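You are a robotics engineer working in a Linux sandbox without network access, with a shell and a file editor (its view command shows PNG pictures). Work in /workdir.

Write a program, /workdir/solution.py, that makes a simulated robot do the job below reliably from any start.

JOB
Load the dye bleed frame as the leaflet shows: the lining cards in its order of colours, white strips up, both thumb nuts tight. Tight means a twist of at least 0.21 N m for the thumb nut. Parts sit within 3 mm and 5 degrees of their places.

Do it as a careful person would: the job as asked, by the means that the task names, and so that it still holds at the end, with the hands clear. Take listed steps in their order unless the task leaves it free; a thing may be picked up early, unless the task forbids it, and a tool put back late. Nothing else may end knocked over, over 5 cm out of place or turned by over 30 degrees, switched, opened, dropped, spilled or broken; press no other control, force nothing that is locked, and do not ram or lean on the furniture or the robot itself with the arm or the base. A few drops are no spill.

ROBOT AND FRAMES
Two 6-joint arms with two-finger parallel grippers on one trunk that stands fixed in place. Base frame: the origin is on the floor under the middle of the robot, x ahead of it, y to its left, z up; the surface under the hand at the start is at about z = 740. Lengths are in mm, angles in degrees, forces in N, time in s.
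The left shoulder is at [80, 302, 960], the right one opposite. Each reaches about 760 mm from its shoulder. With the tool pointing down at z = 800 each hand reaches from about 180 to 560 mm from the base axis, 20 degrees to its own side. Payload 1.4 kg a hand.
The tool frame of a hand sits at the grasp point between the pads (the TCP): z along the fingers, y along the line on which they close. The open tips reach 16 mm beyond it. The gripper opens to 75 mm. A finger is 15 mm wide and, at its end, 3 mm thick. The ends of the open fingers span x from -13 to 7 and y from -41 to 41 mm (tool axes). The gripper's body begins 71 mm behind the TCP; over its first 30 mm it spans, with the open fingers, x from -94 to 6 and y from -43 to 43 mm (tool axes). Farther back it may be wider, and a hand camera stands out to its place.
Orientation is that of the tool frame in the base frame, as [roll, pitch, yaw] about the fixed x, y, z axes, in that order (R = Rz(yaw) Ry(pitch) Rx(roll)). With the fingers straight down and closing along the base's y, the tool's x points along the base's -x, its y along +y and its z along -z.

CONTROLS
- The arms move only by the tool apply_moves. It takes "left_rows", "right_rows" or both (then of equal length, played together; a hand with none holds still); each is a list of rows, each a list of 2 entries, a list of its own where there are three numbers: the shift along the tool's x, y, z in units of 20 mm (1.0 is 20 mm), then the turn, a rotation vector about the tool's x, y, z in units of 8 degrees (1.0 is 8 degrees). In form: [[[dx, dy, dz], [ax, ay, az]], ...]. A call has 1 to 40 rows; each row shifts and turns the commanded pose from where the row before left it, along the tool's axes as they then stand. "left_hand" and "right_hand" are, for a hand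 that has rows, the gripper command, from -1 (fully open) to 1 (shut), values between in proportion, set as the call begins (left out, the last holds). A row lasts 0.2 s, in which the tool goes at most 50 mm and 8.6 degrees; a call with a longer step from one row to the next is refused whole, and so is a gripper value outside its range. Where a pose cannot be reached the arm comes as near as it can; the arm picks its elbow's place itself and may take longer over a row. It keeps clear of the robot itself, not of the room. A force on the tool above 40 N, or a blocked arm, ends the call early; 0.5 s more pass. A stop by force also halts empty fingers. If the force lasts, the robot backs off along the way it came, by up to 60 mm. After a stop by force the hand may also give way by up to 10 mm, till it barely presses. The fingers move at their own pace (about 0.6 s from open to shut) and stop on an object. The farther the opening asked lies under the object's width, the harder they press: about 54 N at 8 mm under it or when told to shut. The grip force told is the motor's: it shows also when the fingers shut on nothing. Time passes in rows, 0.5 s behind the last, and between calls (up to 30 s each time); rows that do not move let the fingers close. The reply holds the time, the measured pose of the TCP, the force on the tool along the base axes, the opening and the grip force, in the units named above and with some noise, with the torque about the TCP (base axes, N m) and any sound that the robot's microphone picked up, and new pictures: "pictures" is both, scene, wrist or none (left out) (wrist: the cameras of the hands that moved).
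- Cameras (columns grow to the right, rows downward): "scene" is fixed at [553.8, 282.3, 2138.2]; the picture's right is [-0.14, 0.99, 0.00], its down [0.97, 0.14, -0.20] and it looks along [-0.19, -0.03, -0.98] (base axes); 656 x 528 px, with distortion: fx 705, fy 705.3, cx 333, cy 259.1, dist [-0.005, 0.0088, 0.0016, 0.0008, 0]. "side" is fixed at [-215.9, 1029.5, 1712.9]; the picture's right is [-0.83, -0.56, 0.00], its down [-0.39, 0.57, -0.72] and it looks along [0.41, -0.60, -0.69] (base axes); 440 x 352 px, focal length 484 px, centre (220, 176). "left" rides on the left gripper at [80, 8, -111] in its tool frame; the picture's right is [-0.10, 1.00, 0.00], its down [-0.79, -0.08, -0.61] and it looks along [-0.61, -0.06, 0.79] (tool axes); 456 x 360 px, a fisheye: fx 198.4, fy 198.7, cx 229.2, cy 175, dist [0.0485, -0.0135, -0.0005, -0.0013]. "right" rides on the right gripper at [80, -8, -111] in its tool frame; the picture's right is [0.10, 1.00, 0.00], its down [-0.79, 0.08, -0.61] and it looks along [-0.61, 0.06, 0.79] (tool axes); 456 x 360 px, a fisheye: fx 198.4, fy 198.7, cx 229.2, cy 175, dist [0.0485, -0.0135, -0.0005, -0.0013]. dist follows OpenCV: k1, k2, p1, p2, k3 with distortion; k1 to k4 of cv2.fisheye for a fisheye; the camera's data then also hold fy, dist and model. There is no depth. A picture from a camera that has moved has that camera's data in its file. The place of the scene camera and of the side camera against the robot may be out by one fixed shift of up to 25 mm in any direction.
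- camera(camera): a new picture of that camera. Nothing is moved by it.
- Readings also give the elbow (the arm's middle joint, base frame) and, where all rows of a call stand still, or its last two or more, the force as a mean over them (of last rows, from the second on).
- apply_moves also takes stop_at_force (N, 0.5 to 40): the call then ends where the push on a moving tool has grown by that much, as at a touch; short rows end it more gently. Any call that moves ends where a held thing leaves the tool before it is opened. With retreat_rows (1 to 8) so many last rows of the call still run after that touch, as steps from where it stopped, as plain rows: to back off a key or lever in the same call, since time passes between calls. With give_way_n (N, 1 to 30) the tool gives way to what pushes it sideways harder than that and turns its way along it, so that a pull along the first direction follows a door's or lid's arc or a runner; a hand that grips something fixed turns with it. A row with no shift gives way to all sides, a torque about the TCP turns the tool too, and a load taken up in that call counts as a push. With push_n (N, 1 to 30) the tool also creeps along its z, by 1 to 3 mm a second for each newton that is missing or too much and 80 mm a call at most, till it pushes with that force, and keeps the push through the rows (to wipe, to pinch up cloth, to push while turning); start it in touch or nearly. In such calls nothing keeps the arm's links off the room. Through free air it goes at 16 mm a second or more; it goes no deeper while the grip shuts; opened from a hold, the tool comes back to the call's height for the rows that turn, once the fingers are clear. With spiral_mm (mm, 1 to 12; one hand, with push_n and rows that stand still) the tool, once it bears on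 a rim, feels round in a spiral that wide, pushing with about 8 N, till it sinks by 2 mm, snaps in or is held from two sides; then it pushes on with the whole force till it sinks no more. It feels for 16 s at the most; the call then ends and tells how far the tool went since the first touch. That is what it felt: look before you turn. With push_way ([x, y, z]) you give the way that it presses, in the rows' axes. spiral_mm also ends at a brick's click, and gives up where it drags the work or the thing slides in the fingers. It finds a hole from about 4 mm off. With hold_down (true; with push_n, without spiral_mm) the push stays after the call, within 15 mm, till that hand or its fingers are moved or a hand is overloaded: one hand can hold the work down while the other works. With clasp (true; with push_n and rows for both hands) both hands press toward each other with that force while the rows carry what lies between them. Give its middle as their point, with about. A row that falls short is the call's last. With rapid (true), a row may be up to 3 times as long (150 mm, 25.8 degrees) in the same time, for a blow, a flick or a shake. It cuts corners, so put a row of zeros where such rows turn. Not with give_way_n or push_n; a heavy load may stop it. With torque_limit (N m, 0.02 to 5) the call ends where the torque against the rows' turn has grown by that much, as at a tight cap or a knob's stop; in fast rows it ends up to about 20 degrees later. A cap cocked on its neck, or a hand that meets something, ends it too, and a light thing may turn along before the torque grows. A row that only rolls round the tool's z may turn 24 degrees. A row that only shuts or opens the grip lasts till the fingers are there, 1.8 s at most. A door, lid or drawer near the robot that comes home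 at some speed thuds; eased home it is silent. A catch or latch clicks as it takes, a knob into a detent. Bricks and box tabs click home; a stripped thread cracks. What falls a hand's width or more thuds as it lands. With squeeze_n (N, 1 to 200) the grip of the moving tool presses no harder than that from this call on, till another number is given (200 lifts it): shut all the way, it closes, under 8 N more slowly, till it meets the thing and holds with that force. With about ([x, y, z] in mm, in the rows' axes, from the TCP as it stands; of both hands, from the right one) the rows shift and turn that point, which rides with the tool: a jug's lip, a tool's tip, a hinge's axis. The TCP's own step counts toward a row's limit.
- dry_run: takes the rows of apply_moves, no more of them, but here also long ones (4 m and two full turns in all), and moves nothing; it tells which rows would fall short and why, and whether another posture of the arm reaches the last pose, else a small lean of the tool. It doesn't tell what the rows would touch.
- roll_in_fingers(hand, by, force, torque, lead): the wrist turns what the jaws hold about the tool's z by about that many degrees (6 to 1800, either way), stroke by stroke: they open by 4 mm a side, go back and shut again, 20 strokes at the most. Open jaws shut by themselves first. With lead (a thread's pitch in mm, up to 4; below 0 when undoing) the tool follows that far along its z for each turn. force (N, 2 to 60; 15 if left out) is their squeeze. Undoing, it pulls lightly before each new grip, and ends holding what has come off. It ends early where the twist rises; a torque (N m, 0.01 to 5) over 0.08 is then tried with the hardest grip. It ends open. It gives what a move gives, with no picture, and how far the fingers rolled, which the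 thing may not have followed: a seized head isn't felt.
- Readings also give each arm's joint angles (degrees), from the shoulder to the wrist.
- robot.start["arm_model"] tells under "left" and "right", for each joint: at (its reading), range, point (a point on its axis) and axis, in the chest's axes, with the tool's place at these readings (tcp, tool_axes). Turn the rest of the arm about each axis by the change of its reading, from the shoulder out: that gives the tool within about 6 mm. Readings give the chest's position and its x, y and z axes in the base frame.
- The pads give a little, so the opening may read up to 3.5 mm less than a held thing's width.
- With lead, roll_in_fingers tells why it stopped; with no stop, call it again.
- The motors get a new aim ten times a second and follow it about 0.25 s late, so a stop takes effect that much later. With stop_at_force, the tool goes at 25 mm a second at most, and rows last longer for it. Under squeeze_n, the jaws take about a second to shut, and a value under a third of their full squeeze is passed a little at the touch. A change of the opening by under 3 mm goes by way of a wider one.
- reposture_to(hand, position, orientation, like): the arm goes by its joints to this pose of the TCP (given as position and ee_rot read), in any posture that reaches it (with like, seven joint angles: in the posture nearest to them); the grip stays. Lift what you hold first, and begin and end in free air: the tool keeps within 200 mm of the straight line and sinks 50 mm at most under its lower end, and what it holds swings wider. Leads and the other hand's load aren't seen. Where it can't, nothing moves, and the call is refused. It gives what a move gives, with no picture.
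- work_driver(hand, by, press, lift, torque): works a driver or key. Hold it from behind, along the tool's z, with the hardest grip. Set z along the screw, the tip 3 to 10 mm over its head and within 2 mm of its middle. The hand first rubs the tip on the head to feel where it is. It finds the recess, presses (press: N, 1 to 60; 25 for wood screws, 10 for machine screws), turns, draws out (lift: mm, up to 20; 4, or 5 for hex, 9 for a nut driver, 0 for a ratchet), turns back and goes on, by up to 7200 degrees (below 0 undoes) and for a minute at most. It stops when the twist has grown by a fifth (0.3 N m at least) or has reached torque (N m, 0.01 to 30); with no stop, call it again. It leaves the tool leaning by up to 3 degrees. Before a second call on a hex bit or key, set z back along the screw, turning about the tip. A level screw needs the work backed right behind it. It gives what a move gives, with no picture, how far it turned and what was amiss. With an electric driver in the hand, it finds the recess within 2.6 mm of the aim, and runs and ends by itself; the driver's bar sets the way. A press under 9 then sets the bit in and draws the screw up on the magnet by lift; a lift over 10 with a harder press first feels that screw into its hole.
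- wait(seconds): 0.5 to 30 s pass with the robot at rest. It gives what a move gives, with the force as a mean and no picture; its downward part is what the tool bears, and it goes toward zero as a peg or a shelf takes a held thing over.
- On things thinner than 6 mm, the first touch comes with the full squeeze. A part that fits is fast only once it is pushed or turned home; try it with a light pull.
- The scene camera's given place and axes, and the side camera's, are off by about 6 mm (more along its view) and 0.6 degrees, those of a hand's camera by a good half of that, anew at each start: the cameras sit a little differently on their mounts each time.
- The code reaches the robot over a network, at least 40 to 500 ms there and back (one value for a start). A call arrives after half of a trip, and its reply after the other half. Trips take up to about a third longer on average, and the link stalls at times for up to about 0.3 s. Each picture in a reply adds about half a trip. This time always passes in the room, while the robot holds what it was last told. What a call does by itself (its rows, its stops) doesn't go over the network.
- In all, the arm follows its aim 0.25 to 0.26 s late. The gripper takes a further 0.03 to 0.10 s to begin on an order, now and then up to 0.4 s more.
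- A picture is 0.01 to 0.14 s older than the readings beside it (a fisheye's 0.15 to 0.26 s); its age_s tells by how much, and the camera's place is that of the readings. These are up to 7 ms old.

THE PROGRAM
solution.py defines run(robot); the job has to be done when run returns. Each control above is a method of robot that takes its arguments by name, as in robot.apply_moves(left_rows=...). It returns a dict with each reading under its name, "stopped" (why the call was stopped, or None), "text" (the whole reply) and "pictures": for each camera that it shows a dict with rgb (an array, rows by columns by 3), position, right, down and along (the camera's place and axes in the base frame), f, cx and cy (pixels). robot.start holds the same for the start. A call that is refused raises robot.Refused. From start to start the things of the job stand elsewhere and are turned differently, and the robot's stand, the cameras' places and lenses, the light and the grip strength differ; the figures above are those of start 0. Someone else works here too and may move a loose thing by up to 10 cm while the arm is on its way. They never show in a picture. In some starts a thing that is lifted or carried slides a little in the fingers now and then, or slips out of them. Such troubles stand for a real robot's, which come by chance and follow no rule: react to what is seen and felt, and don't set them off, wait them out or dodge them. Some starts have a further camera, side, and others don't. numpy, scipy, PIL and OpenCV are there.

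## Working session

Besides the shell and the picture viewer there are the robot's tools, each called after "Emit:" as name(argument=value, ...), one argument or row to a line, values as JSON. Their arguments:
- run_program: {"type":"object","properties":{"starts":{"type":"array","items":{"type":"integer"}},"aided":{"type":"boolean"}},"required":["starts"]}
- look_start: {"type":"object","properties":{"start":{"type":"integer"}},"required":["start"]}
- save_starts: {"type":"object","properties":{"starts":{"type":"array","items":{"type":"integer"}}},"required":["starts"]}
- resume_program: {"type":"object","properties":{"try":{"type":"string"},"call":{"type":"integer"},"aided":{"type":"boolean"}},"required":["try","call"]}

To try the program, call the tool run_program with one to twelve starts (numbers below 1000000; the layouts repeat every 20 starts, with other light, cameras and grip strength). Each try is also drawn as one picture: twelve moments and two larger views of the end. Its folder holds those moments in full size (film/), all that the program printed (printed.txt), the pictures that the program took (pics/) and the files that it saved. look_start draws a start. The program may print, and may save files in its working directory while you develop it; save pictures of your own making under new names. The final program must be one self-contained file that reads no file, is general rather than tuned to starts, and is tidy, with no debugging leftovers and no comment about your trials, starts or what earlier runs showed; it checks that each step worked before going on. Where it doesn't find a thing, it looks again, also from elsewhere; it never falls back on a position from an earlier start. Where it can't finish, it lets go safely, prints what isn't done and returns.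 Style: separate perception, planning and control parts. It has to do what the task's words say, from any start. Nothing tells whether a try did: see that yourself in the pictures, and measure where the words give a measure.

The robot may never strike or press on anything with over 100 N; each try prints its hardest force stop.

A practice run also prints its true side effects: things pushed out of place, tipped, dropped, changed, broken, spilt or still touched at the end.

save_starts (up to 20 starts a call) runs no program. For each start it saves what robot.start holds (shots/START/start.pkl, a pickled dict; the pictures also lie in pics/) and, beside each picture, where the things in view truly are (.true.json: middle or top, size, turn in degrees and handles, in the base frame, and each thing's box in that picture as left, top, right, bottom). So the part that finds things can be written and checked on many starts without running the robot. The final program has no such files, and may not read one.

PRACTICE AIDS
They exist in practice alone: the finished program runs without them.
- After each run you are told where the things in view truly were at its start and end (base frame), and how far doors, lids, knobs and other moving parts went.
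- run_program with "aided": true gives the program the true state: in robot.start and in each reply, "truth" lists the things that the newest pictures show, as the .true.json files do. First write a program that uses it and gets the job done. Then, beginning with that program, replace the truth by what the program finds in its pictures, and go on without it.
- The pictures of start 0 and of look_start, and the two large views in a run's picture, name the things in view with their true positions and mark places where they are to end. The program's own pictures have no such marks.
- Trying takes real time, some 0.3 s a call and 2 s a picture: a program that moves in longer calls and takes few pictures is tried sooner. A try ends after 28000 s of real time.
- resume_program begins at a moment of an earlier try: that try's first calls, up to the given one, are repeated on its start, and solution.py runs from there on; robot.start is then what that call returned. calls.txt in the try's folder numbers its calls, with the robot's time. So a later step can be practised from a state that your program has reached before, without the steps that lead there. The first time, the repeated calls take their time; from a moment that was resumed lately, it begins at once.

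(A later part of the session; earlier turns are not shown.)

```bash
cd /workdir && cat src/45*.py src/47*.py
```

```text
# ======================================================================================
# Perception: the arm's own errors, from things of known shape that lie still on the bench.
# ======================================================================================

JOINT_PLAY = np.array([0.2, 0.1, 0.1, 0.15, 0.25, 0.15])


class Calibration:
    """By how much an arm's joint readings are off, and where its camera truly sits."""

    def __init__(self, side):
        self.side, self.done = side, False
        self.offsets, self.mount = np.zeros(6), camera_mount(side)
        self.mount_steps, self.sightings = [], []

    def tool(self, joints):
        return forward(self.side, joints + self.offsets)

    def joints(self, pose):
        return inverse(self.side, pose) - self.offsets

    def finger_mount(self):
        step = np.median(self.mount_steps, axis=0) if self.mount_steps else np.zeros(6)
        return camera_mount(self.side) @ motion(step)

    def see_fingers(self, picture, opening):
        mount, support = measure_mount(picture, self.side, opening)
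        if support > LEAST_SUPPORT:
            self.mount_steps.append(as_step(inv(camera_mount(self.side)) @ mount))
        if not self.sightings:
            self.mount = self.finger_mount()

    def add(self, thing, joints, view, found):
        """Notes a fit of a thing, weighted by its edges and by the play of the joints."""
        effects = joint_effects(self.side, joints + self.offsets, found.pose[:3, 3])
        effects = np.kron(np.eye(2), found.pose[:3, :3].T) @ effects * JOINT_PLAY
        covariance = (inv(found.information + 1e-3 * np.eye(6)) + effects @ effects.T
                      + np.diag([0.3, 0.3, 0.4, 0.1, 0.1, 0.1]) ** 2)
        self.sightings.append((thing, joints, inv(view.pose) @ found.pose, np.linalg.cholesky(inv(covariance)).T))

    def solve(self, expected, doubt):
        """Updates the errors, given the things' rough poses; gives their poses and each look's misfit."""
        spread = np.r_[[1.5] * 6, 0.25, 0.25, 0.3, 0.15, 0.15, 0.15, [doubt, doubt, doubt / 5] * len(expected)]
        by_fingers = self.finger_mount()

        def unpack(x):
            poses = {thing: pose @ shift(*step[:2]) @ turn(z=step[2])
                     for (thing, pose), step in zip(expected.items(), x[12:].reshape(-1, 3))}
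            return x[:6], turn(*x[9:12]) @ by_fingers @ shift(*x[6:9]), poses

        def misfits(x):
            offsets, mount, poses = unpack(x)
            return np.concatenate([x / spread] + [
                weight @ as_step(inv(forward(self.side, joints + offsets) @ mount @ seen) @ poses[thing])
                for thing, joints, seen, weight in self.sightings])

        result = least_squares(misfits, np.zeros(len(spread)), loss="soft_l1", f_scale=2.0, x_scale=spread, max_nfev=60)
        self.offsets, self.mount, poses = unpack(result.x)
        return poses, norm(result.fun[len(spread):].reshape(-1, 6), axis=1)

    def refine(self, expected, doubt):
        """Solves for the errors without the looks that disagree; gives the poses of the things seen."""
        while True:
            poses, misfits = self.solve({thing: expected[thing] for thing, *_ in self.sightings}, doubt)
            if misfits.max() < 8 or len(misfits) < 3:
                return poses
            del self.sightings[misfits.argmax()]


def camera_error(view, seen, known):
    """The change of a fixed camera's pose that takes things from where it saw them to where they are."""
    before, after = (np.vstack([apply(poses[thing], thing.kind.solids[0].corners()) for thing in known])
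                     for poses in (seen, known))

    def misfits(step):
        pixels = project(view.picture, apply(inv(view.pose @ motion(step)), after))
        return np.r_[(pixels - view.project(before)).ravel() / 2, step / [15, 15, 15, 0.6, 0.6, 0.6]]

    return motion(least_squares(misfits, np.zeros(6), loss="soft_l1").x)


# ======================================================================================
# Perception: what lies where on the bench, and what the leaflet says.
# ======================================================================================

BENCH_MIDDLE, BENCH_EXTENT = np.array([470.0, 0.0, BENCH]), (330, 900)
LEAST_MATCH = 0.2


class Trouble(Exception):
    """Something is not as it should be."""


def spot_leaflet(view):
    """The leaflet's pose, from its foot: a wide filled strip with bare bench before and beside it."""
    chart = Chart(view, shift(*BENCH_MIDDLE), (400, 900), 4)
    filled, seen, found = chart.share("filled"), chart.seen.astype(np.float32), []
    for yaw in span(12, 3):
        x, y, _ = np.moveaxis(apply(turn(z=-yaw), grid(100, 280, 4)), -1, 0)
        beyond = np.abs(y) - LEAFLET.width / 2
        areas = [(x > 0) & (x < 40) & (beyond < 0), (x < 0) & (x > -20) & (beyond < 0),
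                 (x > 0) & (x < 24) & (beyond > 10) & (beyond < 40)]
        strip, front, flanks = (mean_by(filled, weights) / mean_by(seen, weights).clip(0.5)
                                for weights in ((area / area.sum()).astype(np.float32) for area in areas))
        score = (strip - front - 0.5 * flanks) * (chart.points[..., 0] > 500)
        at = np.unravel_index(score.argmax(), score.shape)
        found.append((score[at], lying(*chart.points[at][:2], yaw)))
    return max(found, key=lambda match: match[0])[1] @ turn(y=-LEAFLET_SLOPE) @ shift(x=LEAFLET_HEIGHT / 2)


def read_leaflet(view, pose):
    """The cards' colours in the order of the leaflet's pictures, or None if it cannot be read."""
    chart = Chart(view, pose, (135, 205), 2)
    colour = np.log(sample(view.rgb, chart.pixels, cv2.INTER_LINEAR) + 8.0)
    hue = (colour[..., [0, 2]] - colour[..., [1]]).astype(np.float32)
    hue -= np.median(hue[chart.seen], axis=0) if chart.seen.any() else 0
    places = {}
    for name, red, blue, _ in PALETTE:
        if name in CARDS and name not in places:
            way = unit(np.array([red, blue]))
            purity = (hue @ way - 1.5 * np.abs(hue @ [-way[1], way[0]])).clip(0) * chart.seen
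            patches = cv2.blur(purity, (15, 7))
            if patches.max() < 0.05:
                return None
            places[name] = apply(inv(pose), chart.points[np.unravel_index(patches.argmax(), patches.shape)])
    if chart.seen[len(chart.seen) // 3:-10].mean() < 0.97:
        return None
    top = max(place[0] for place in places.values())
    return sorted(places, key=lambda name: (round((top - places[name][0]) / LEAFLET_ROW), -places[name][1]))


class Thing:
    def __init__(self, kind, pose):
        self.kind, self.pose = kind, pose

    @property
    def shape(self):
        return self.kind.solids, self.pose


class World:
    """The things on the bench, and the parts that are built in, with their poses on the base."""

    def __init__(self):
        self.outline = self.leaflet = self.base = None
        self.trays, self.loose, self.built = [], [], []
        self.full_sockets, self.drawn_trays = list(PIN_SOCKETS), []

    def frame(self):
        return [self.base.shape] + [(kind.solids, self.base.pose @ seat) for kind, seat in self.built]

    def posts(self, deck):
        """What stands up from a base with the given pose, and so may hide a part."""
        return [(SHANKS, deck)] + [(kind.solids, deck @ seat) for kind, seat in self.built if kind in (PIN, NUT)]

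    def shapes(self, but=None):
        if self.base is None:
            return []
        things = [self.leaflet] + self.trays + self.loose
        return self.frame()[but is self.base:] + [thing.shape for thing in things if thing is not but]

    def shapes_near(self, thing):
        return [shape for shape in self.shapes(thing) if norm((shape[1] - thing.pose)[:2, 3]) < 200]

    def floor(self, points, shapes, below=np.inf):
        """The height of the highest of the shapes under each point."""
        heights = np.zeros(len(points))
        for solids, pose in shapes:
            local = apply(inv(pose), points)
            for solid in solids:
                if height_of(pose) + solid.top < below:
                    heights = np.maximum(heights, solid.covers(local) * (height_of(pose) + solid.top))
        return heights

    def lying_on(self, tray):
        return [thing for thing in self.loose if tray.kind.solids[0].covers(apply(inv(tray.pose), thing.pose[:3, 3]))]

    def drawable_tray(self, thing):
        """The tray with rails that a part lies on, unless it has been drawn nearer before."""
        for tray in self.trays:
            if (tray.kind is TRAY and thing in self.lying_on(tray)
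                    and all(norm(tray.pose[:2, 3] - place) > 150 for place in self.drawn_trays)):
                return tray
        return None

    def take(self, thing):
        self.loose.remove(thing)
        for tray in self.trays if thing.kind is PIN else []:
            place = apply(inv(tray.pose), thing.pose[:3, 3])[:2]
            self.full_sockets = [socket for socket in self.full_sockets if norm(place - socket) > 15]

    def on_bench(self, kind):
        return lambda points: depth_within(self.outline, points) > kind.width / 2 - 25

    def survey(self, view):
        """Finds everything anew in a picture of the whole bench."""
        self.outline = Chart(view, shift(*BENCH_MIDDLE), BENCH_EXTENT, 4).bench_outline()
        self.leaflet = Thing(LEAFLET, spot_leaflet(view))
        view = view.within(np.c_[self.outline, np.full(len(self.outline), BENCH)]).without([self.leaflet.shape])
        fixtures = []
        for kind, count, cell in ((TRAY, 2, 4), (PIN_TRAY, 1, 3), (BASE, 1, 3)):
            known = [thing for thing in self.trays + [self.base] if thing and thing.kind is kind and self.stays(view, thing)]
            others = view.without([thing.shape for thing in fixtures + known])
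            fixtures += known + self.spot(others, kind, count - len(known), cell)
        if not fixtures or fixtures[-1].kind is not BASE:
            raise Trouble("the base is not to be seen")
        *self.trays, self.base = fixtures
        view = view.without(self.frame())
        self.loose = []
        for kind, count in LOOSE_PARTS.items():
            count -= sum(built is kind for built, _ in self.built)
            parts = self.spot(view, kind, count, 1.5 if kind.is_round else 3, RAIL_TOP * (kind is not NUT))
            view = view.without([part.shape for part in parts])
            self.loose += [self.rested(part, view) for part in parts]
        self.place_pins()

    def stays(self, view, thing):
        """Whether a big thing is still about where it was; its pose is brought up to date."""
        found = fit_level(view, thing.kind, thing.pose, 10, self.shapes_near(thing), 0.1)
        if found.support > 0.7:
            thing.pose = levelled(found.pose, 0.0)
        return found.support > 0.7

    def spot(self, view, kind, count, cell, height=0.0):
        """The likeliest things of a kind, judged by their colours and by their edges."""
        if not count:
            return []
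        matches = []
        for score, pose in spot(view, kind, BENCH_MIDDLE + height * UP, BENCH_EXTENT, cell, count + 5, self.on_bench(kind)):
            found = fit_level(view, kind, pose, 4, [], 0.1)
            matches.append((score * (0.2 + found.support), levelled(found.pose, height)))
        matches.sort(key=lambda match: -match[0])
        return [Thing(kind, pose) for score, pose in matches[:count] if score > LEAST_MATCH]

    def place_pins(self):
        self.loose = [thing for thing in self.loose if thing.kind is not PIN]
        for tray in self.trays:
            if tray.kind is PIN_TRAY:
                self.loose += [Thing(PIN, tray.pose @ shift(*socket, TRAY_FLOOR)) for socket in self.full_sockets]

    def support(self, kind, pose):
        """The height at which a part rests on the tray or bench beneath it."""
        feet = apply(pose, grid(0.3 * kind.width, (0.2 if kind.is_round else 0.4) * kind.width, 2).reshape(-1, 3))
        return self.floor(feet, [tray.shape for tray in self.trays]).max()

    def rested(self, thing, view):
        thing.pose = along_sight(view, thing.pose, self.support(thing.kind, thing.pose))
        return thing

    def move(self, thing, pose):
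        """Gives a thing a new pose; a tray takes along what lies on it."""
        for rider in self.lying_on(thing) if thing in self.trays else []:
            rider.pose = pose @ inv(thing.pose) @ rider.pose
        thing.pose = pose

    def locate(self, view, thing, doubt, hidden_by=()):
        """The fit of a level thing, sought by its edges near its pose, then by its colours within `doubt`."""
        others = self.shapes_near(thing) + list(hidden_by)
        found = fit_level(view, thing.kind, thing.pose, min(doubt, 10.0), others)
        if doubt > 10 and found.support < 0.75 and thing.kind.solids[0].tint:
            second = fit_level(view, thing.kind, spot_near(view.without(hidden_by), thing, doubt), 7, others)
            found = max(found, second, key=lambda one: one.support)
        return found if found.support > LEAST_SUPPORT else None

    def locate_base(self, view, doubt, hidden_by=()):
        """The base's pose as a hand sees it just now."""
        found = self.locate(view, self.base, doubt, hidden_by)
        if not found:
            raise Trouble("the base is not where it was")
        self.base.pose = levelled(found.pose, 0.0)
        return found.pose

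    def sight(self, view, thing, rough):
        """The fit of a big thing in all six freedoms; `rough` while the arm's errors are unknown."""
        kind, others = thing.kind, self.shapes_near(thing)
        start = spot_near(view, thing, 90 if rough else 25)
        steps = [span(16, 2), span(16, 2), span(14, 7)] if rough else [span(7.5, 1.5), span(7.5, 1.5), span(4, 4)]

        def riders(pose):
            return [(solids, pose @ inv(thing.pose) @ place) for solids, place in others]

        fits = []
        for yaw in np.arange(0, kind.period, 180):
            pose = search(view, kind.solids, start @ turn(z=yaw), steps + [[0], [0], span(4, 2)], riders(start))
            fits.append(fit(view, kind.solids, pose, [20, 20, 10, 4, 4, 10], riders(pose), radii=(5, 4, 3, 2, 1.25, 1.25)))
        found = max(fits, key=lambda one: one.support)
        return found if found.support > LEAST_SUPPORT else None


def along_sight(view, pose, height):
    """A pose moved along the line of sight to some height."""
    sight = pose[:3, 3] - view.pose[:3, 3]
    return shift(*sight * (height - height_of(pose)) / sight[2]) @ pose


def spot_near(view, thing, doubt):
    """The pose within `doubt` mm of a thing's own that matches its colours best."""
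    kind, size = thing.kind, doubt + thing.kind.solids[0].reach + 25
    (_, pose), = spot(view, kind, thing.pose[:3, 3], (size, size), size / 70, 1,
                      lambda points: norm(points[..., :2] - thing.pose[:2, 3], axis=-1) < doubt)
    back = yaw_of(thing.pose) - yaw_of(pose)
    return pose @ turn(z=back if kind.is_round else back - wrap(back, 180))


def fit_level(view, kind, pose, doubt, others, height_doubt=2.0):
    """The fit of a level thing whose place is known to within `doubt` mm."""
    steps, yaws = span(doubt, max(1.0, doubt / 10)), span(0 if kind.is_round else 4)
    start = search(view, kind.solids, pose, [steps, steps, [0], [0], [0], yaws], others)
    return fit(view, kind.solids, start, [6, 6, height_doubt, 0.5, 0.5, 0.01 if kind.is_round else 4], others)


def fit_seated(view, kind, seat, others):
    """The fit of a part at or somewhat above its seat."""
    start = search(view, kind.solids, seat, [span(1), span(1), np.arange(-2, 16, 0.5), [0], [0], [0]], others)
    return fit(view, kind.solids, start, [1, 1, 3, 2, 2, 0.01 if kind.is_round else 1.5], others)


def fit_held(view, kind, pose, others):
    """Two fits of a part in the fingers: where it was, and where it has slid or swung to (or None)."""
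    pivot, spin = min(kind.face, HANDLING[kind].tips + 5) * UP, 0.01 if kind.is_round else 1.0
    steady = fit(view, kind.solids, pose, [1.0, 0.5, 0.4 if kind is PIN else 1.0, 1.2, 1.3, spin], others, pivot=pivot)
    best, best_evidence = None, steady.evidence + 2
    if kind is PIN:
        starts, spread, penalty = [pose @ shift(z=z) for z in np.arange(-16, 6, 1.5)], [0.3, 0.5, 1, 1.2, 0.3, spin], 0.25
    else:
        ranges = [[span(2.4, 0.6), [0], np.arange(-7, 2.1), [0], span(10, 1), [0]]]
        ranges += [[span(9, 1.5), span(1.5, 1.5), span(7.5, 1.5), [0], span(30, 2), [0]]] * int(steady.support < 0.7)
        starts = [search(view, kind.solids, steady.pose, steps, others, pivot) for steps in ranges]
        spread, penalty = [1.0, 0.5, 1.0, 1.2, 2.0, spin], 0.6
    for start in starts:
        found = fit(view, kind.solids, start, spread, others, radii=(2, 1.25, 1.25), pivot=pivot)
        step = as_step(inv(steady.pose) @ found.pose, pivot)
        evidence = found.evidence - penalty * norm(step[:3]) - 0.25 * abs(step[4])
        if evidence > best_evidence and found.support > LEAST_SUPPORT:
            best, best_evidence = found, evidence
    return steady, best
```

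```bash
cd /workdir && cat src/50*.py src/20*.py
```

```text
# ======================================================================================
# Planning: grips, placements, viewpoints and routes that are within reach and clear of things.
# Options are compared by their cost; an option that cannot be done costs infinitely much.
# ======================================================================================

LEAST_MARGIN, LEAST_GAP, ROUTE_GAP = 1.5, 1.0, 15.0
FINGERTIP = 15.7
LEANS = np.arange(-10.0, 41.0, 5.0)
TRAY_SHIFT = 42.0
PARKED = np.array([-85.0, -5.0, 100.0, 75.0, 90.0, 0.0])
SURROUNDINGS = [([Block(1500, 4000, BENCH - 30, BENCH, x=950), Block(256, 874, 783, 848, x=51)]
                 + [Rod(45, 848, 1020, SHOULDER[0], sign * SHOULDER[1]) for sign in (1, -1)], np.eye(4))]


class Handling:
    """How a kind of part is gripped: the fingertips' height over its underside, the squeeze, and
    the most that it may be tilted sideways while it is put in."""

    def __init__(self, tips, most_tilt=0.0, squeeze=200.0):
        self.tips, self.most_tilt, self.squeeze = tips, most_tilt, squeeze


HANDLING = {PIN: Handling(39.0), PLATE: Handling(-1.5, 10.0), TOP_PLATE: Handling(0.0, 8.0), WASHER: Handling(-2.5),
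            NUT: Handling(6.5), RAIL: Handling(2.0),
            **{card: Handling(-3.0, 10.0, squeeze=8.0) for card in CARDS.values()}}


class Gate:
    """A height at which a part's underside passes into something, and its corners that must pass."""

    def __init__(self, height, along=0.0, across=0.0):
        self.height, self.across = height, across
        self.corners = np.array([(x, y, 0.0) for x in (along, -along) for y in (across, -across)])


class Slot:
    """A part's seat on the base, and the gates on its way there."""

    def __init__(self, kind, place, height, gates):
        self.kind, self.seat, self.gates = kind, shift(*place, height), gates


def assembly(colours):
    """The slots in the order in which the leaflet fills them."""
    slots, height = [Slot(PIN, hole, HOLE_FLOOR, [Gate(DECK)]) for hole in HOLES], DECK
    between_studs, between_pins = Gate(STUD_TOP, STUDS[0][0]), Gate(PIN_TOP, HOLES[0][0], PLATE.width / 2)
    for kind in [layer for colour in colours for layer in (PLATE, CARDS[colour])] + [PLATE]:
        slots.append(Slot(kind, (0, 0), height, [between_studs, between_pins]))
        height += kind.face
    slots.append(Slot(TOP_PLATE, (0, 0), height, [between_studs]))
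    for kind, beneath in ((WASHER, TOP_PLATE), (NUT, WASHER)):
        height += beneath.face
        slots += [Slot(kind, stud, height, [Gate(STUD_TOP)]) for stud in STUDS]
    return slots


@functools.lru_cache
def hand_spheres(opening):
    """The hand as rows (x, y, z, radius) in the tool frame."""
    levels = [-71.0, -49.0, -30.0, -15.6, -7.0, 12.8, FINGERTIP]
    back, front, thick = [-94, -68.6, -42.7, -29.4, -21.5, -5.3, -4.6], [9, 9, 8.7, 8.5, 8.2, 7.5, 5.8], [25, 20, 12, 6.3, 5.4, 3, 3]
    finger = []
    for z in np.r_[FINGERTIP:-40:-3.5, -45:-71:-6]:
        xs, ys = (np.linspace(start, end, int((end - start) / (4 if z > -40 else 8)) + 2) for start, end in (
            (np.interp(z, levels, back), np.interp(z, levels, front)), (0.0, np.interp(z, levels, thick))))
        finger += [(x, opening / 2 + y, z, 0) for x in xs for y in ys if x in xs[[0, -1]] or y in ys[[0, -1]]]
    body = [(x, y, -85, 14) for x in range(-84, 0, 16) for y in span(32, 16)]
    wrist = [(WRIST_IN_TOOL[0], 0, z, 38) for z in range(-120, -260, -25)]
    camera = [(x, 0, -122, 14) for x in range(0, 70, 14)] + [(86, 0, -116, 22)]
    return np.vstack([finger, np.multiply(finger, [1, -1, 1, 1]), body, wrist, camera])


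def part_spheres(kind):
    body = kind.solids[0]
    if kind.is_round:
        return np.array([(0, 0, z, body.radius) for z in np.linspace(min(body.radius, kind.face / 2), kind.face, 8)])
    return np.c_[grid(*body.high[:2], 7.0).reshape(-1, 3) + kind.face / 2 * UP][:, [0, 1, 2, 2]]


def moved_spheres(pose, spheres):
    return np.c_[apply(pose, spheres[:, :3]), spheres[:, 3]]


def fingertips(opening):
    return np.array([(x, sign * (opening / 2 + 1.5), FINGERTIP) for x in (5.8, -4.6) for sign in (1, -1)])


def opening_for(kind):
    return min(FULL_OPENING, kind.width + 15)


class Obstacles:
    """The solids of some shapes and of the robot's surroundings, in the base frame."""

    def __init__(self, shapes):
        solids = [(solid, pose) for group, pose in SURROUNDINGS + shapes for solid in group if solid.planes is not None]
        corners = [apply(pose, solid.corners()) for solid, pose in solids]
        self.low, self.high = np.array([c.min(axis=0) for c in corners]), np.array([c.max(axis=0) for c in corners])
        self.planes = [(solid.planes * [1, 1, 1, -1]) @ inv(pose) for solid, pose in solids]

    def gap(self, spheres, pose, above=-np.inf, enough=25.0):
        """The least distance from the spheres to the solids that reach above some height."""
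        points, radii = apply(pose, spheres[:, :3]).T.copy(), spheres[:, 3]
        low, high = (points - radii).min(axis=1) - enough, (points + radii).max(axis=1) + enough
        near = np.all((self.low < high) & (self.high > low), axis=1) & (self.high[:, 2] > above)
        return min([enough] + [((self.planes[index][:, :3] @ points + self.planes[index][:, 3:]).max(axis=0) - radii).min()
                               for index in np.flatnonzero(near)])


def strain(arm, poses):
    """The cost of working near the ends of the arm's reach."""
    margin = min(joint_margin(arm.calibration.joints(pose)) for pose in poses)
    return 4 / margin if margin > LEAST_MARGIN else np.inf


def tightness(obstacles, tool, opening, doubt=0.0):
    """The cost of bringing the hand near to things, other than those beneath its fingertips."""
    gap = obstacles.gap(hand_spheres(opening), tool, apply(tool, fingertips(opening))[:, 2].min() + 0.6) - doubt
    return 5 / gap if gap > LEAST_GAP else np.inf


def cheapest(options, further, patience=np.inf):
    """The best of (cost, option) pairs; `further` gives an option's remaining cost and its plan."""
    best = np.inf, None
    for cost, option in sorted(options, key=lambda pair: pair[0]):
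        if cost >= best[0] or patience <= 0:
            break
        more, plan = further(*option)
        patience -= more < np.inf
        if cost + more < best[0]:
            best = cost + more, plan
    return best


def yaws_for(kind):
    return np.arange(0.0, 360.0, kind.period or 15.0)


def grip_on(kind, lean, offset=0.0, side=0.0):
    """The tool's pose in the frame of a part that it grips."""
    attitude = pointing(0, lean, side)
    tips = apply(attitude, fingertips(kind.width))[:, 2]
    middle = apply(attitude, [1 + 0.07 * lean, 0, FINGERTIP - 3])
    return shift(offset - middle[0], -middle[1], HANDLING[kind].tips - max(tips[::2].min(), tips[1::2].min())) @ attitude


class Grasp:
    """A way to pick a thing up: the turn of its frame, and the tool's pose in the turned frame."""

    def __init__(self, yaw, grip):
        self.yaw, self.grip = yaw, grip

    def tool(self, thing, world):
        """The tool's pose, and by how much it had to be raised to keep the fingertips off the floor."""
        tool = thing.pose @ turn(z=self.yaw) @ self.grip
        tips, floor = self.footing(tool, thing, world)
        rise = max(0.0, np.max(BENCH + floor - tips[:, 2]))
        return shift(z=rise) @ tool, rise

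    @staticmethod
    def footing(tool, thing, world):
        """The fingertips, shut and open, and the height of the floor beneath them."""
        tips = apply(tool, np.vstack([fingertips(thing.kind.width), fingertips(opening_for(thing.kind))]))
        return tips, world.floor(tips, world.shapes_near(thing), height_of(thing.pose) + 2)


@functools.lru_cache
def grips_for(kind, plain):
    """Rows (cost, grip, the part's pose in the tool frame if the grip had no sideways tilt)."""
    offsets, sides = ([0.0], [0.0]) if plain or kind.is_round else (span(8, 8), span(12, 2))
    return [((abs(lean - 14) / 22) ** 3 + abs(offset) / 30 + abs(side) / 8 + (side / 7) ** 2,
             grip_on(kind, lean, offset, side), inv(grip_on(kind, lean, offset)))
            for lean, offset, side in itertools.product(LEANS, offsets, sides)]


def remembered(cost):
    """A function of a pose that is worked out once for each pose."""
    known = functools.lru_cache(None)(lambda numbers: cost(np.reshape(numbers, (4, 4))))
    return lambda pose: known(tuple(pose.ravel()))


def plan_grasp(arm, thing, world, onward=lambda held: 0.0, plain=False, obstacles=None):
    """The best grasp, given the `onward` cost of a part's pose in the tool frame: (cost, grasp)."""
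    kind, obstacles = thing.kind, obstacles or Obstacles(world.shapes(but=thing))

    def further(grasp):
        tool = thing.pose @ turn(z=grasp.yaw) @ grasp.grip
        cost = strain(arm, [tool, shift(z=22) @ tool])
        if cost < np.inf:
            tool, rise = grasp.tool(thing, world)
            overlap = kind.face - HANDLING[kind].tips - rise
            cost += 3 / overlap if overlap > 2.2 else np.inf
            cost += 3 * (rise > 0 and np.ptp(grasp.footing(tool, thing, world)[1]) > 1)
            cost += max(tightness(obstacles, tool, opening) for opening in (kind.width, opening_for(kind)))
        return cost, grasp

    return cheapest([(cost + onward(held), (Grasp(yaw, grip),)) for cost, grip, held in grips_for(kind, plain)
                     for yaw in yaws_for(kind)], further)


class Placement:
    """A way to put a held part in: its attitude on the seat, and the height of its release."""

    def __init__(self, attitude, drop):
        self.attitude, self.drop = attitude, drop


def plan_placement(arm, kind, held, seat, rise, obstacles, most=0.0):
    """The best placement of a part that comes down from `rise` mm above, tilted by so much at most."""
    options = []
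    lowest = np.vstack([apply(inv(held), fingertips(kind.width))] + [solid.corners() for solid in kind.solids])
    for yaw, side in itertools.product(yaws_for(kind), span(most, 2)):
        attitude = turn(z=yaw) @ turn(x=side)
        tool, drop = seat @ attitude @ inv(held), 0.5 - apply(attitude, lowest)[:, 2].min()
        cost = abs(side) / (most + 1) * 3 + strain(arm, [shift(z=drop) @ tool, shift(z=rise + drop) @ tool])
        options.append((cost, (attitude, tool, drop)))

    def further(attitude, tool, least):
        return cheapest([(0.15 * extra, (least + extra,)) for extra in (0, 2, 4, 6, 8, 11)],
                        lambda drop: (tightness(obstacles, shift(z=drop) @ tool, kind.width + 8), Placement(attitude, drop)))

    return cheapest(options, further)


def plan_filling(arm, slot, held, world, obstacles):
    seat = world.base.pose @ slot.seat
    cost, placement = plan_placement(arm, slot.kind, held, seat, slot.gates[0].height + 6 - height_of(seat),
                                     obstacles, HANDLING[slot.kind].most_tilt)
    if slot.kind is NUT and placement:
        start, end = plan_stroke(arm, seat @ shift(z=8), held, yaw_of(placement.attitude))
        cost += 300 / min(start - end + 1, 200)
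    return cost, placement


def filling_cost(arm, slot, world):
    """The cost of filling a slot, as a function of the part's pose in the tool frame."""
    obstacles = Obstacles(world.shapes())
    return remembered(lambda held: plan_filling(arm, slot, held, world, obstacles)[0])


def distance_from(arm, pose):
    return norm(pose[:2, 3] - mirrored(arm.side, shift(*SHOULDER))[:2, 3])


def resting_places(kind, world, carrier, taker, onward, count=25):
    """Free places on the bench or on rails from which `taker` can go on with a part: (cost, (seat,))."""
    obstacles, body = Obstacles(world.shapes()), part_spheres(kind)
    spots = [(shift(*point), np.arange(0.0, 180.0, 180.0 if kind.is_round else 22.5), 1.0)
             for point in (BENCH_MIDDLE + grid(*BENCH_EXTENT, 20.0)).reshape(-1, 3)
             if depth_within(world.outline, point) > kind.solids[0].reach + 12]
    spots += [(tray.pose @ shift(along, row, RAIL_TOP), [0.0], 0.0) for tray in world.trays for row in TRAY_ROWS
              for along in span(92 - kind.solids[0].reach, 20) if tray.kind is TRAY and not kind.is_round]
    options, places = [], []
    for spot_pose, yaws, cost in spots:
        far = np.array([distance_from(arm, spot_pose) for arm in (carrier, taker)])
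        if far.max() < 630 and obstacles.gap(body[:1] * 0 + [0, 0, 2, kind.width / 2], spot_pose, spot_pose[2, 3] + 1) > 8:
            options += [(cost + np.sum(((far - 360) / 170) ** 4), spot_pose @ turn(z=yaw)) for yaw in yaws]
    for cost, seat in sorted(options, key=lambda option: option[0]):
        room = obstacles.gap(body, seat, seat[2, 3] + 1)
        if room > 8 and len(places) < count:
            cost += 12 / room + plan_grasp(taker, Thing(kind, seat), world, onward, True, obstacles)[0]
            places += [(cost, (seat,))] * bool(cost < np.inf)
    return places


def plan_rest(arm, kind, held, places, obstacles):
    """Where and how to put a held part down: (cost, (seat, placement))."""
    def further(seat):
        cost, placement = plan_placement(arm, kind, held, seat, 15, obstacles)
        return cost, (seat, placement)

    return cheapest(places, further, patience=6)


def plan_relay(carrier, taker, thing, world, onward):
    """How to take a part to where `taker` can pick it up well: (cost, carrier, onward cost, places)."""
    places, obstacles = resting_places(thing.kind, world, carrier, taker, onward), Obstacles(world.shapes(but=thing))
    resting = remembered(lambda held: plan_rest(carrier, thing.kind, held, places, obstacles)[0] / 2)
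    return plan_grasp(carrier, thing, world, resting, obstacles=obstacles)[0], carrier, resting, places


def plan_drawing(arm, tray, thing, world):
    """How to draw a tray nearer for the sake of a part on it: (cost, (rail, grasp, shift))."""
    riders = [tray] + world.lying_on(tray)
    others = Obstacles([shape for shape in world.shapes() if not any(shape[1] is rider.pose for rider in riders)])
    rim = np.insert(tray.kind.solids[0].outline(1000 * UP)[::4, :3], 3, 0, axis=1)
    inward = mirrored(arm.side, shift(*SHOULDER))[:2, 3] - thing.pose[:2, 3]
    for angle in (0, 15, -15, 30, -30, 45, -45):
        draw = shift(*apply(turn(z=angle), np.r_[TRAY_SHIFT * unit(inward), 0]))
        if others.gap(rim, draw @ tray.pose, BENCH + 1) > 6:
            break
    else:
        return np.inf, None

    def further(rail):
        cost, grasp = plan_grasp(arm, rail, world, plain=True)
        return cost + (strain(arm, [draw @ grasp.tool(rail, world)[0]]) if grasp else 0), (rail, grasp, draw)

    return cheapest([(np.hypot(along, across / 3) / 40, (Thing(RAIL, tray.pose @ shift(along, across, TRAY_FLOOR)),))
                     for along in span(75, 25) for across in RAILS], further)


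def viewpoint(arm, target, yaw, lean, distance, obstacles):
    """Joint angles for a look at a point, tipped outward as far as reach requires; or None."""
    outward = target[:2] - mirrored(arm.side, shift(*SHOULDER))[:2, 3]
    facing = shift(*target) @ turn(z=np.degrees(np.arctan2(outward[1], outward[0])))
    for tip in range(0, 55, 5):
        tool = facing @ turn(y=-tip) @ pointing(yaw, lean) @ shift(-10, 0, -distance)
        joints = arm.calibration.joints(tool)
        if joint_margin(joints) > 2 * LEAST_MARGIN and obstacles.gap(hand_spheres(FULL_OPENING), tool) > 20:
            return joints
    return None


def raised(arm, joints, rise):
    """Joint angles that lift the tool: straight up if it reaches there, else by the shoulder."""
    tool = arm.calibration.tool(joints)
    upright = arm.calibration.joints(shift(z=rise) @ tool)
    if joint_margin(upright) > min(LEAST_MARGIN, joint_margin(joints)) - 1e-3:
        return upright
    return joints + np.eye(6)[1] * rise / joint_effects(arm.side, joints, tool[:3, 3])[2, 1]


def plan_route(arm, goal, spheres, obstacles):
    """Joint angles, one for each row, that lead to the goal at the lowest level that is clear."""
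    ends = [arm.joints, goal]
    tools = [arm.calibration.tool(joints) for joints in ends]
    heights = [np.min(apply(tool, spheres[:, :3])[:, 2] - spheres[:, 3]) - BENCH for tool in tools]
    gaps = np.array([obstacles.gap(spheres, tool) for tool in tools])
    best_slack, best = -np.inf, None
    for level in (0, 40, 65, 90, 115, 145, 190, 250):
        first, last = (raised(arm, joints, max(0.0, level - height)) for joints, height in zip(ends, heights))
        path, slack = [], np.inf
        for start, end in ((ends[0], first), (first, last), (last, goal)):
            length = norm((arm.calibration.tool(end) - arm.calibration.tool(start))[:3, 3])
            path += list(np.linspace(start, end, int(np.ceil(max(length / 28, np.abs(end - start).max() / 5.5) - 0.01)) + 1)[1:])
        for joints in path[:-1]:
            tool = arm.calibration.tool(joints)
            wanted = np.min(gaps - 1.5 + 0.15 * norm([(tool - end)[:3, 3] for end in tools], axis=1))
            slack = min(slack, obstacles.gap(spheres, tool) - min(ROUTE_GAP, wanted))
            if slack < best_slack:
                break
        if slack > best_slack:
            best_slack, best = slack, path or [goal]
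        if slack >= 0:
            break
    return best


def plan_stroke(arm, axis, held, yaw):
    """The ends of the range of turns about a stud, around `yaw`, through which a nut can be led."""
    ends = []
    for way in (5.0, -5.0):
        end = yaw
        while abs(end - yaw) < 240 and strain(arm, [axis @ turn(z=end + way) @ inv(held)]) < 2 / LEAST_MARGIN:
            end += way
        ends.append(end)
    return ends


# ======================================================================================
# The robot's build. The right arm is the mirror image of the left one.
# ======================================================================================

MIRROR = np.diag([1.0, -1.0, 1.0, 1.0])
JOINT_LOW = np.array([-148.0, -88.0, 2.0, -88.0, 2.0, -118.0])
JOINT_HIGH = np.array([173.0, 118.0, 175.0, 88.0, 178.0, 118.0])
SHOULDER = np.array([60.0, 300.0, 960.0])
SHOULDER_OFFSET, UPPER_ARM, FOREARM, FOREARM_BEND, WRIST_LINK = 20.0, 264.0, 252.24, 13.76, 74.0
WRIST_IN_TOOL = np.array([-44.0, 0.0, -166.3])
HAND_AXES = turn(y=90)
FULL_OPENING = 75.0

# A finger's outline as its camera sees it: x, distance outside the pad, z (tool axes).
FINGER_OUTLINE = np.array([[8.86, 19.85, -49.0], [8.49, 6.32, -15.58], [7.48, 2.15, 12.81],
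                           [6.67, -0.46, 12.98], [-4.8, -0.39, 13.37], [-21.52, -0.28, -7.0],
                           [-42.71, 1.36, -30.0]])
FINGER_ROOT = np.array([[-70.0, 2.0, -50.0], [-40.0, 0.0, -75.0], [9.0, 25.0, -75.0]])


def mirrored(side, pose):
    return pose if side == "left" else MIRROR @ pose @ MIRROR


def camera_mount(side):
    """The hand camera's nominal pose in the tool frame."""
    mount = shift(80.5, 7.9, -111.5) @ turn(-28.44, -31.39, 91.77)
    return mount if side == "left" else MIRROR @ mount @ np.diag([-1.0, 1.0, 1.0, 1.0])


def forward(side, joints):
    """The tool's pose for six joint angles."""
    pan, lift, elbow, pitch, swing, roll = joints
    pose = (shift(*SHOULDER) @ turn(z=-pan) @ shift(x=SHOULDER_OFFSET) @ turn(y=lift)
            @ shift(z=UPPER_ARM) @ turn(y=elbow - FOREARM_BEND) @ shift(z=FOREARM)
            @ turn(y=pitch + FOREARM_BEND - 90) @ shift(x=WRIST_LINK) @ turn(z=swing - 90)
            @ turn(x=-roll) @ HAND_AXES @ shift(*-WRIST_IN_TOOL))
    return mirrored(side, pose)


def inverse(side, pose):
    """The joint angles for a tool pose; beyond reach, those of the stretched arm."""
    pose = mirrored(side, pose)
    wrist = apply(pose, WRIST_IN_TOOL) - SHOULDER
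    azimuth = np.degrees(np.arctan2(wrist[1], wrist[0]))
    in_plane = turn(z=-azimuth) @ pose
    along = in_plane[:3, 2]
    swing = np.degrees(np.arcsin(np.clip(along[1], -1, 1)))
    dip = np.arctan2(-along[2], along[0])
    rest = turn(z=-swing) @ turn(y=-np.degrees(dip)) @ in_plane @ HAND_AXES.T
    roll = -np.degrees(np.arctan2(rest[2, 1], rest[1, 1]))
    out = np.hypot(wrist[0], wrist[1]) - SHOULDER_OFFSET - WRIST_LINK * np.cos(dip)
    up = wrist[2] + WRIST_LINK * np.sin(dip)
    bend = np.arccos(np.clip((out ** 2 + up ** 2 - UPPER_ARM ** 2 - FOREARM ** 2)
                             / (2 * UPPER_ARM * FOREARM), -1, 1))
    lift = np.degrees(np.arctan2(out, up)
                      - np.arctan2(FOREARM * np.sin(bend), UPPER_ARM + FOREARM * np.cos(bend)))
    elbow = np.degrees(bend) + FOREARM_BEND
    return np.array([-azimuth, lift, elbow, np.degrees(dip) - lift - elbow + 90, swing + 90, roll])


def joint_margin(joints):
    """How far the arm is from its joints' stops and from being stretched out (degrees)."""
    stretch = (joints[2] - FOREARM_BEND - 14.0) / 2
    return min(stretch, np.min(joints - JOINT_LOW), np.min(JOINT_HIGH - joints))


def joint_effects(side, joints, point):
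    """Shift of a point that rides with the tool, and the tool's turn, per degree of each joint."""
    pose = forward(side, joints)
    columns = []
    for step in 0.01 * np.eye(6):
        change = forward(side, joints + step) @ inv(pose)
        columns.append(np.r_[apply(change, point) - point, as_step(change)[3:]] / 0.01)
    return np.array(columns).T
```

```bash
cd /workdir && cat src/60*.py src/65*.py
```

```text
# ======================================================================================
# Control: one arm, moved in true bench coordinates in spite of its joints' friction.
# ======================================================================================

ROW_SHIFT, ROW_TURN, MOST_ROWS = 20.0, 8.0, 40
STILL = [[0.0, 0.0, 0.0], [0.0, 0.0, 0.0]]
JOINT_SCATTER = np.array([0.07, 0.17, 0.22, 0.17, 0.12, 0.10])
JOINT_SETS = [np.array(moving) for moving in itertools.product([False, True], repeat=6) if any(moving)]


class Arm:
    """Keeps track of the commanded pose and learns how far each joint trails its command.
    `load` is the part in the fingers, with its pose in the tool frame."""

    def __init__(self, robot, side):
        self.robot, self.side = robot, side
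        self.calibration = Calibration(side)
        self.lead_up = np.array([0.21, 0.66, 0.40, 0.22, 0.24, 0.25])
        self.lead_down = np.array([-0.21, -0.90, -0.58, -0.36, -0.24, -0.25])
        self.read(robot.start)
        self.aim, self.aim_known = forward(side, self.joints), True
        self.load = None

    def read(self, reply):
        side = self.side
        pose = shift(*reply[side + "_position"])
        pose[:3, :3] = Rotation.from_euler("xyz", reply[side + "_ee_rot"], degrees=True).as_matrix()
        self.reply, self.joints = reply, inverse(side, pose)
        self.opening = reply[side + "_grip_width"]
        self.force = np.array(reply[side + "_contact_force"], float)
        self.moment = np.array(reply[side + "_moment"], float)

    @property
    def pose(self):
        return self.calibration.tool(self.joints)

    @property
    def load_shape(self):
        return self.load.kind.solids, self.pose @ self.load.pose

    def spheres(self):
        hand = hand_spheres(3 * round(self.opening / 3))
        return np.vstack([hand, moved_spheres(self.load.pose, part_spheres(self.load.kind))]) if self.load else hand

    def holds(self, kind):
        return -4 < self.opening - kind.width < 0.8

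    def twist(self):
        """The torque against a clockwise turn about the vertical, from its part about the tool's z."""
        along = self.pose[:3, 2]
        return self.moment @ along / along[2]

    def look(self):
        self.play([STILL], pictures="wrist")
        picture, mount = self.reply["pictures"][self.side], self.calibration.mount
        return View(picture, self.pose @ mount, hand_mask(picture, mount, self.opening))

    def watch_load(self, view, hidden_by=(), clear=False):
        """Checks how the load sits in the fingers. Only a `clear` view may refine what is known."""
        if not self.holds(self.load.kind):
            raise Trouble(f"the {self.load.kind.name} has left the fingers")
        steady, slid = fit_held(view, self.load.kind, self.load_shape[1], hidden_by)
        if slid or (clear and steady.support > LEAST_SUPPORT):
            self.load.pose = inv(self.pose) @ (slid or steady).pose

    def rows_to(self, joints):
        """Rows that take the commanded pose to these joint angles, rounded as the robot rounds."""
        goal, rows = forward(self.side, joints.clip(JOINT_LOW + 0.3, JOINT_HIGH - 0.3)), []
        step = as_step(inv(self.aim) @ goal)
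        for left in range(int(max(norm(step[:3]) / 48, norm(step[3:]) / 8.3)) + 1, 0, -1):
            step = as_step(inv(self.aim) @ goal) / left
            step = np.r_[step[:3].round(1), step[3:].round(2)]
            self.aim = self.aim @ motion(step)
            rows.append([(step[:3] / ROW_SHIFT).tolist(), (step[3:] / ROW_TURN).tolist()])
        return rows

    def play(self, rows, **options):
        for first in range(0, len(rows), MOST_ROWS):
            self.read(self.robot.apply_moves(**{self.side + "_rows": rows[first:first + MOST_ROWS]}, **options))
            if self.reply["stopped"]:
                self.aim, self.aim_known = forward(self.side, self.joints), False
                raise Trouble(f"the {self.side} arm was stopped: {self.reply['stopped']}")

    def take_aim(self):
        """After a stop, makes the commanded pose known again. The hand must be in free air."""
        self.aim, self.aim_known = forward(self.side, self.joints + self.lead(0)), True
        self.read(self.robot.reposture_to(
            hand=self.side, position=self.aim[:3, 3].tolist(),
            orientation=Rotation.from_matrix(self.aim[:3, :3]).as_euler("xyz", degrees=True).tolist()))

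    def lead(self, way):
        """By how much the command must lead joints that move up (1), down (-1) or stay (0)."""
        return (self.lead_up + self.lead_down) / 2 + way * (self.lead_up - self.lead_down) / 2

    def learn_lead(self, way):
        surprise = (inverse(self.side, self.aim) - self.joints - self.lead(way)).clip(-0.4, 0.4)
        surprise *= 0.12 * np.abs(way)
        self.lead_up += surprise * np.where(way > 0, 1.0, 0.4)
        self.lead_down += surprise * np.where(way < 0, 1.0, 0.4)

    def follow(self, path, in_touch=False):
        """Moves through joint angles, one row each."""
        rows, trailing, start = [], self.joints, self.joints
        for joints in path:
            trailing = trailing.clip(joints - 0.12, joints + 0.12)
            way = (joints - trailing) / 0.12
            rows += self.rows_to(joints + self.lead(way))
        self.play(rows)
        if self.aim_known and not in_touch:
            self.learn_lead(np.sign(way) * (way * (joints - start) > 1.5))

    def glide(self, goal, stride=8.0, in_touch=False):
        """Moves the tool straight to a pose, by `stride` mm a row."""
        self.follow([self.calibration.joints(pose) for pose in straight(self.pose, goal, stride)], in_touch)

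    def rise(self, height, stride=8.0):
        self.follow(np.linspace(self.joints, raised(self, self.joints, height), int(height / stride) + 2)[1:], True)

    def miss(self, goal, point):
        """What is left of the way to a pose: the shift of a point of the tool, and the turn."""
        return np.r_[apply(goal, point) - apply(self.pose, point), as_step(goal @ inv(self.pose))[3:]]

    def effects(self, point):
        return joint_effects(self.side, self.joints + self.calibration.offsets, apply(self.pose, point))

    def aiming_miss(self, goal, point, hover):
        """The miss that would be left if the shoulder alone lowered the point to the pose, and
        the joints' effects on it. Its third entry is the miss of the height of hovering."""
        effects, along_dip = self.effects(point), np.eye(6)
        along_dip[:2, 2] = -effects[:2, 1] / effects[2, 1]
        return along_dip @ self.miss(goal, point) + [0, 0, hover, 0, 0, 0], along_dip @ effects

    def settle(self, goal, point, tolerance, hover=0.0, tries=10):
        """Brings a point of the tool to where the pose has it, moving as few joints as will do."""
        for attempt in range(tries + 1):
            miss, effects = self.aiming_miss(goal, point, hover)
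            if within(miss / tolerance / (1 + 0.05 * attempt)):
                return True
            if attempt < tries:
                step = steadiest_step(effects / np.reshape(tolerance, (6, 1)), miss / tolerance)
                self.nudge(step)
        return False

    def nudge(self, step):
        goal = self.joints + step + self.lead(np.sign(step))
        self.play(self.rows_to((inverse(self.side, self.aim) + goal) / 2) + self.rows_to(goal))

    def dip(self, point, height):
        """Lowers a point of the tool to a height by the shoulder alone, which strays least."""
        step = np.zeros(6)
        step[1] = (BENCH + height - apply(self.pose, point)[2]) / self.effects(point)[2, 1]
        self.follow([self.joints + share * step for share in (0.25, 0.5, 0.75, 1.0)], in_touch=True)

    def open(self, opening):
        self.play([STILL] * 2, **{self.side + "_hand": float(np.clip(1 - 2 * opening / FULL_OPENING, -1, 1))})

    def let_go(self):
        kind, self.load = self.load.kind, None
        self.open(kind.width + 10)

    def shut(self, squeeze):
        self.play([STILL] * 9, squeeze_n=squeeze, **{self.side + "_hand": 1.0})


def straight(start, goal, stride):
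    shifted, turned = goal[:3, 3] - start[:3, 3], as_step(goal @ inv(start))[3:]
    count = int(max(norm(shifted) / stride, norm(turned) / min(7.0, stride / 2))) + 1
    return [shift(*(start[:3, 3] + share * shifted)) @ turn(*(share * turned)) @ shift(*-start[:3, 3]) @ start
            for share in np.arange(1, count + 1) / count]


def within(miss):
    """Whether a miss, in units of its tolerances, is small enough."""
    return max(norm(miss[:2]), abs(miss[2]), norm(miss[3:5]), abs(miss[5])) < 1


def steadiest_step(effects, miss):
    """The joint step that leaves the least miss, counting the scatter of every joint it moves."""
    scatter = np.square(effects * JOINT_SCATTER).sum(axis=0)
    best_cost, best = np.inf, None
    for moving in JOINT_SETS:
        step = np.zeros(6)
        used = effects[:, moving]
        step[moving] = np.linalg.solve(used.T @ used + 0.02 * np.eye(moving.sum()), used.T @ miss)
        cost = np.square(miss - effects @ step).sum() + scatter[moving].sum()
        if cost < best_cost:
            best_cost, best = cost, step
    return best



# ======================================================================================
# Control: leading a held part down to its seat, under the eye of the hand's camera.
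# ======================================================================================

FINE, LOOSE = np.array([0.55, 0.55, 2.0, 1.5, 1.5, 1.0]), np.array([1.0, 1.0, 1.5, 1.5, 1.5, 1.5])
HOVER = 3.0


class Insertion:
    """`deck` is the base's pose as the hand last saw it; heights are those of the part's underside
    over the base's foot. `bias` shifts the aim along the direction that the camera judges worst."""

    def __init__(self, world, arm, slot, placement, bias):
        self.world, self.arm, self.slot, self.placement = world, arm, slot, placement
        self.deck, self.bias, self.planned_grip = world.base.pose, bias, arm.load.pose
        self.clear_height = slot.gates[0].height + 6

    def tool(self, height):
        part = self.deck @ shift(*self.slot.seat[:2, 3], height) @ self.placement.attitude @ shift(x=self.bias)
        return part @ inv(self.arm.load.pose)

    def part(self):
        """The held part's pose on the base."""
        return inv(self.deck) @ self.arm.load_shape[1]

    def watch(self, doubt=5.0, clear=False):
        arm, view = self.arm, self.arm.look()
        if not arm.holds(self.slot.kind):
            raise Trouble(f"the {self.slot.kind.name} has left the fingers")
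        self.deck = self.world.locate_base(view, doubt, [arm.load_shape])
        if self.slot.kind is not PIN:
            arm.watch_load(view, self.world.posts(self.deck), clear)
        elif clear:
            arm.watch_load(view.against([(MOUTHS, self.deck)]), self.world.posts(self.deck), clear)

    def has_swung(self):
        return norm(as_step(inv(self.planned_grip) @ self.arm.load.pose)[3:]) > 9

    def lead_down(self):
        """Takes the part as far down as the fingers go; tells whether it got there."""
        return all(self.enter(gate) for gate in self.slot.gates) and (self.slot.kind is NUT or self.lower())

    def align(self, height):
        """Holds the part just over a height, so that a dip of the shoulder brings it there."""
        arm, failures = self.arm, 0
        arm.glide(self.tool(height + HOVER + 0.5), 5)
        for _ in range(5):
            self.watch()
            goal, point = self.tool(height), arm.load.pose[:3, 3]
            if failures > 1 or self.has_swung() or within(arm.aiming_miss(goal, point, HOVER)[0] / (1.4 * FINE)):
                break
            failures += not arm.settle(goal, point, FINE, HOVER)

    def enter(self, gate):
        arm = self.arm
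        slack = gate.across * np.sin(np.radians(tilt_of(self.placement.attitude)))
        self.align(gate.height + slack)
        if self.has_swung():
            return False
        arm.dip(arm.load.pose[:3, 3], height_of(self.deck) + gate.height + slack - 3.5)
        arm.glide(self.tool(gate.height - slack - 7), 1.5, in_touch=True)
        self.watch()
        excess = self.excess(gate)
        if self.slot.kind is PIN and excess > -2:
            arm.load.pose = arm.load.pose @ shift(z=-excess)
        return excess < -2 and not self.has_swung()

    def excess(self, gate):
        """How far the highest of the corners that must pass is still above the gate."""
        return apply(self.part(), gate.corners)[:, 2].max() - gate.height

    def lower(self):
        arm, slot = self.arm, self.slot
        height = slot.seat[2, 3] + (-1.0 if slot.kind is PIN else self.placement.drop)
        arm.glide(self.tool(height), 3, in_touch=True)
        for press in (0, 3):
            if self.part()[2, 3] > height + 3:
                arm.dip(arm.load.pose[:3, 3], height_of(self.deck) + height - press)
        self.watch()
        return self.part()[2, 3] < height + (9 if slot.kind is PIN else 5) and not self.has_swung()

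    def withdraw(self):
        self.arm.rise(max(5.0, self.clear_height + 8 - self.part()[2, 3]), 4)

    def release(self):
        clear = self.tool(self.clear_height)
        self.arm.let_go()
        self.arm.glide(clear, 6, in_touch=True)
```

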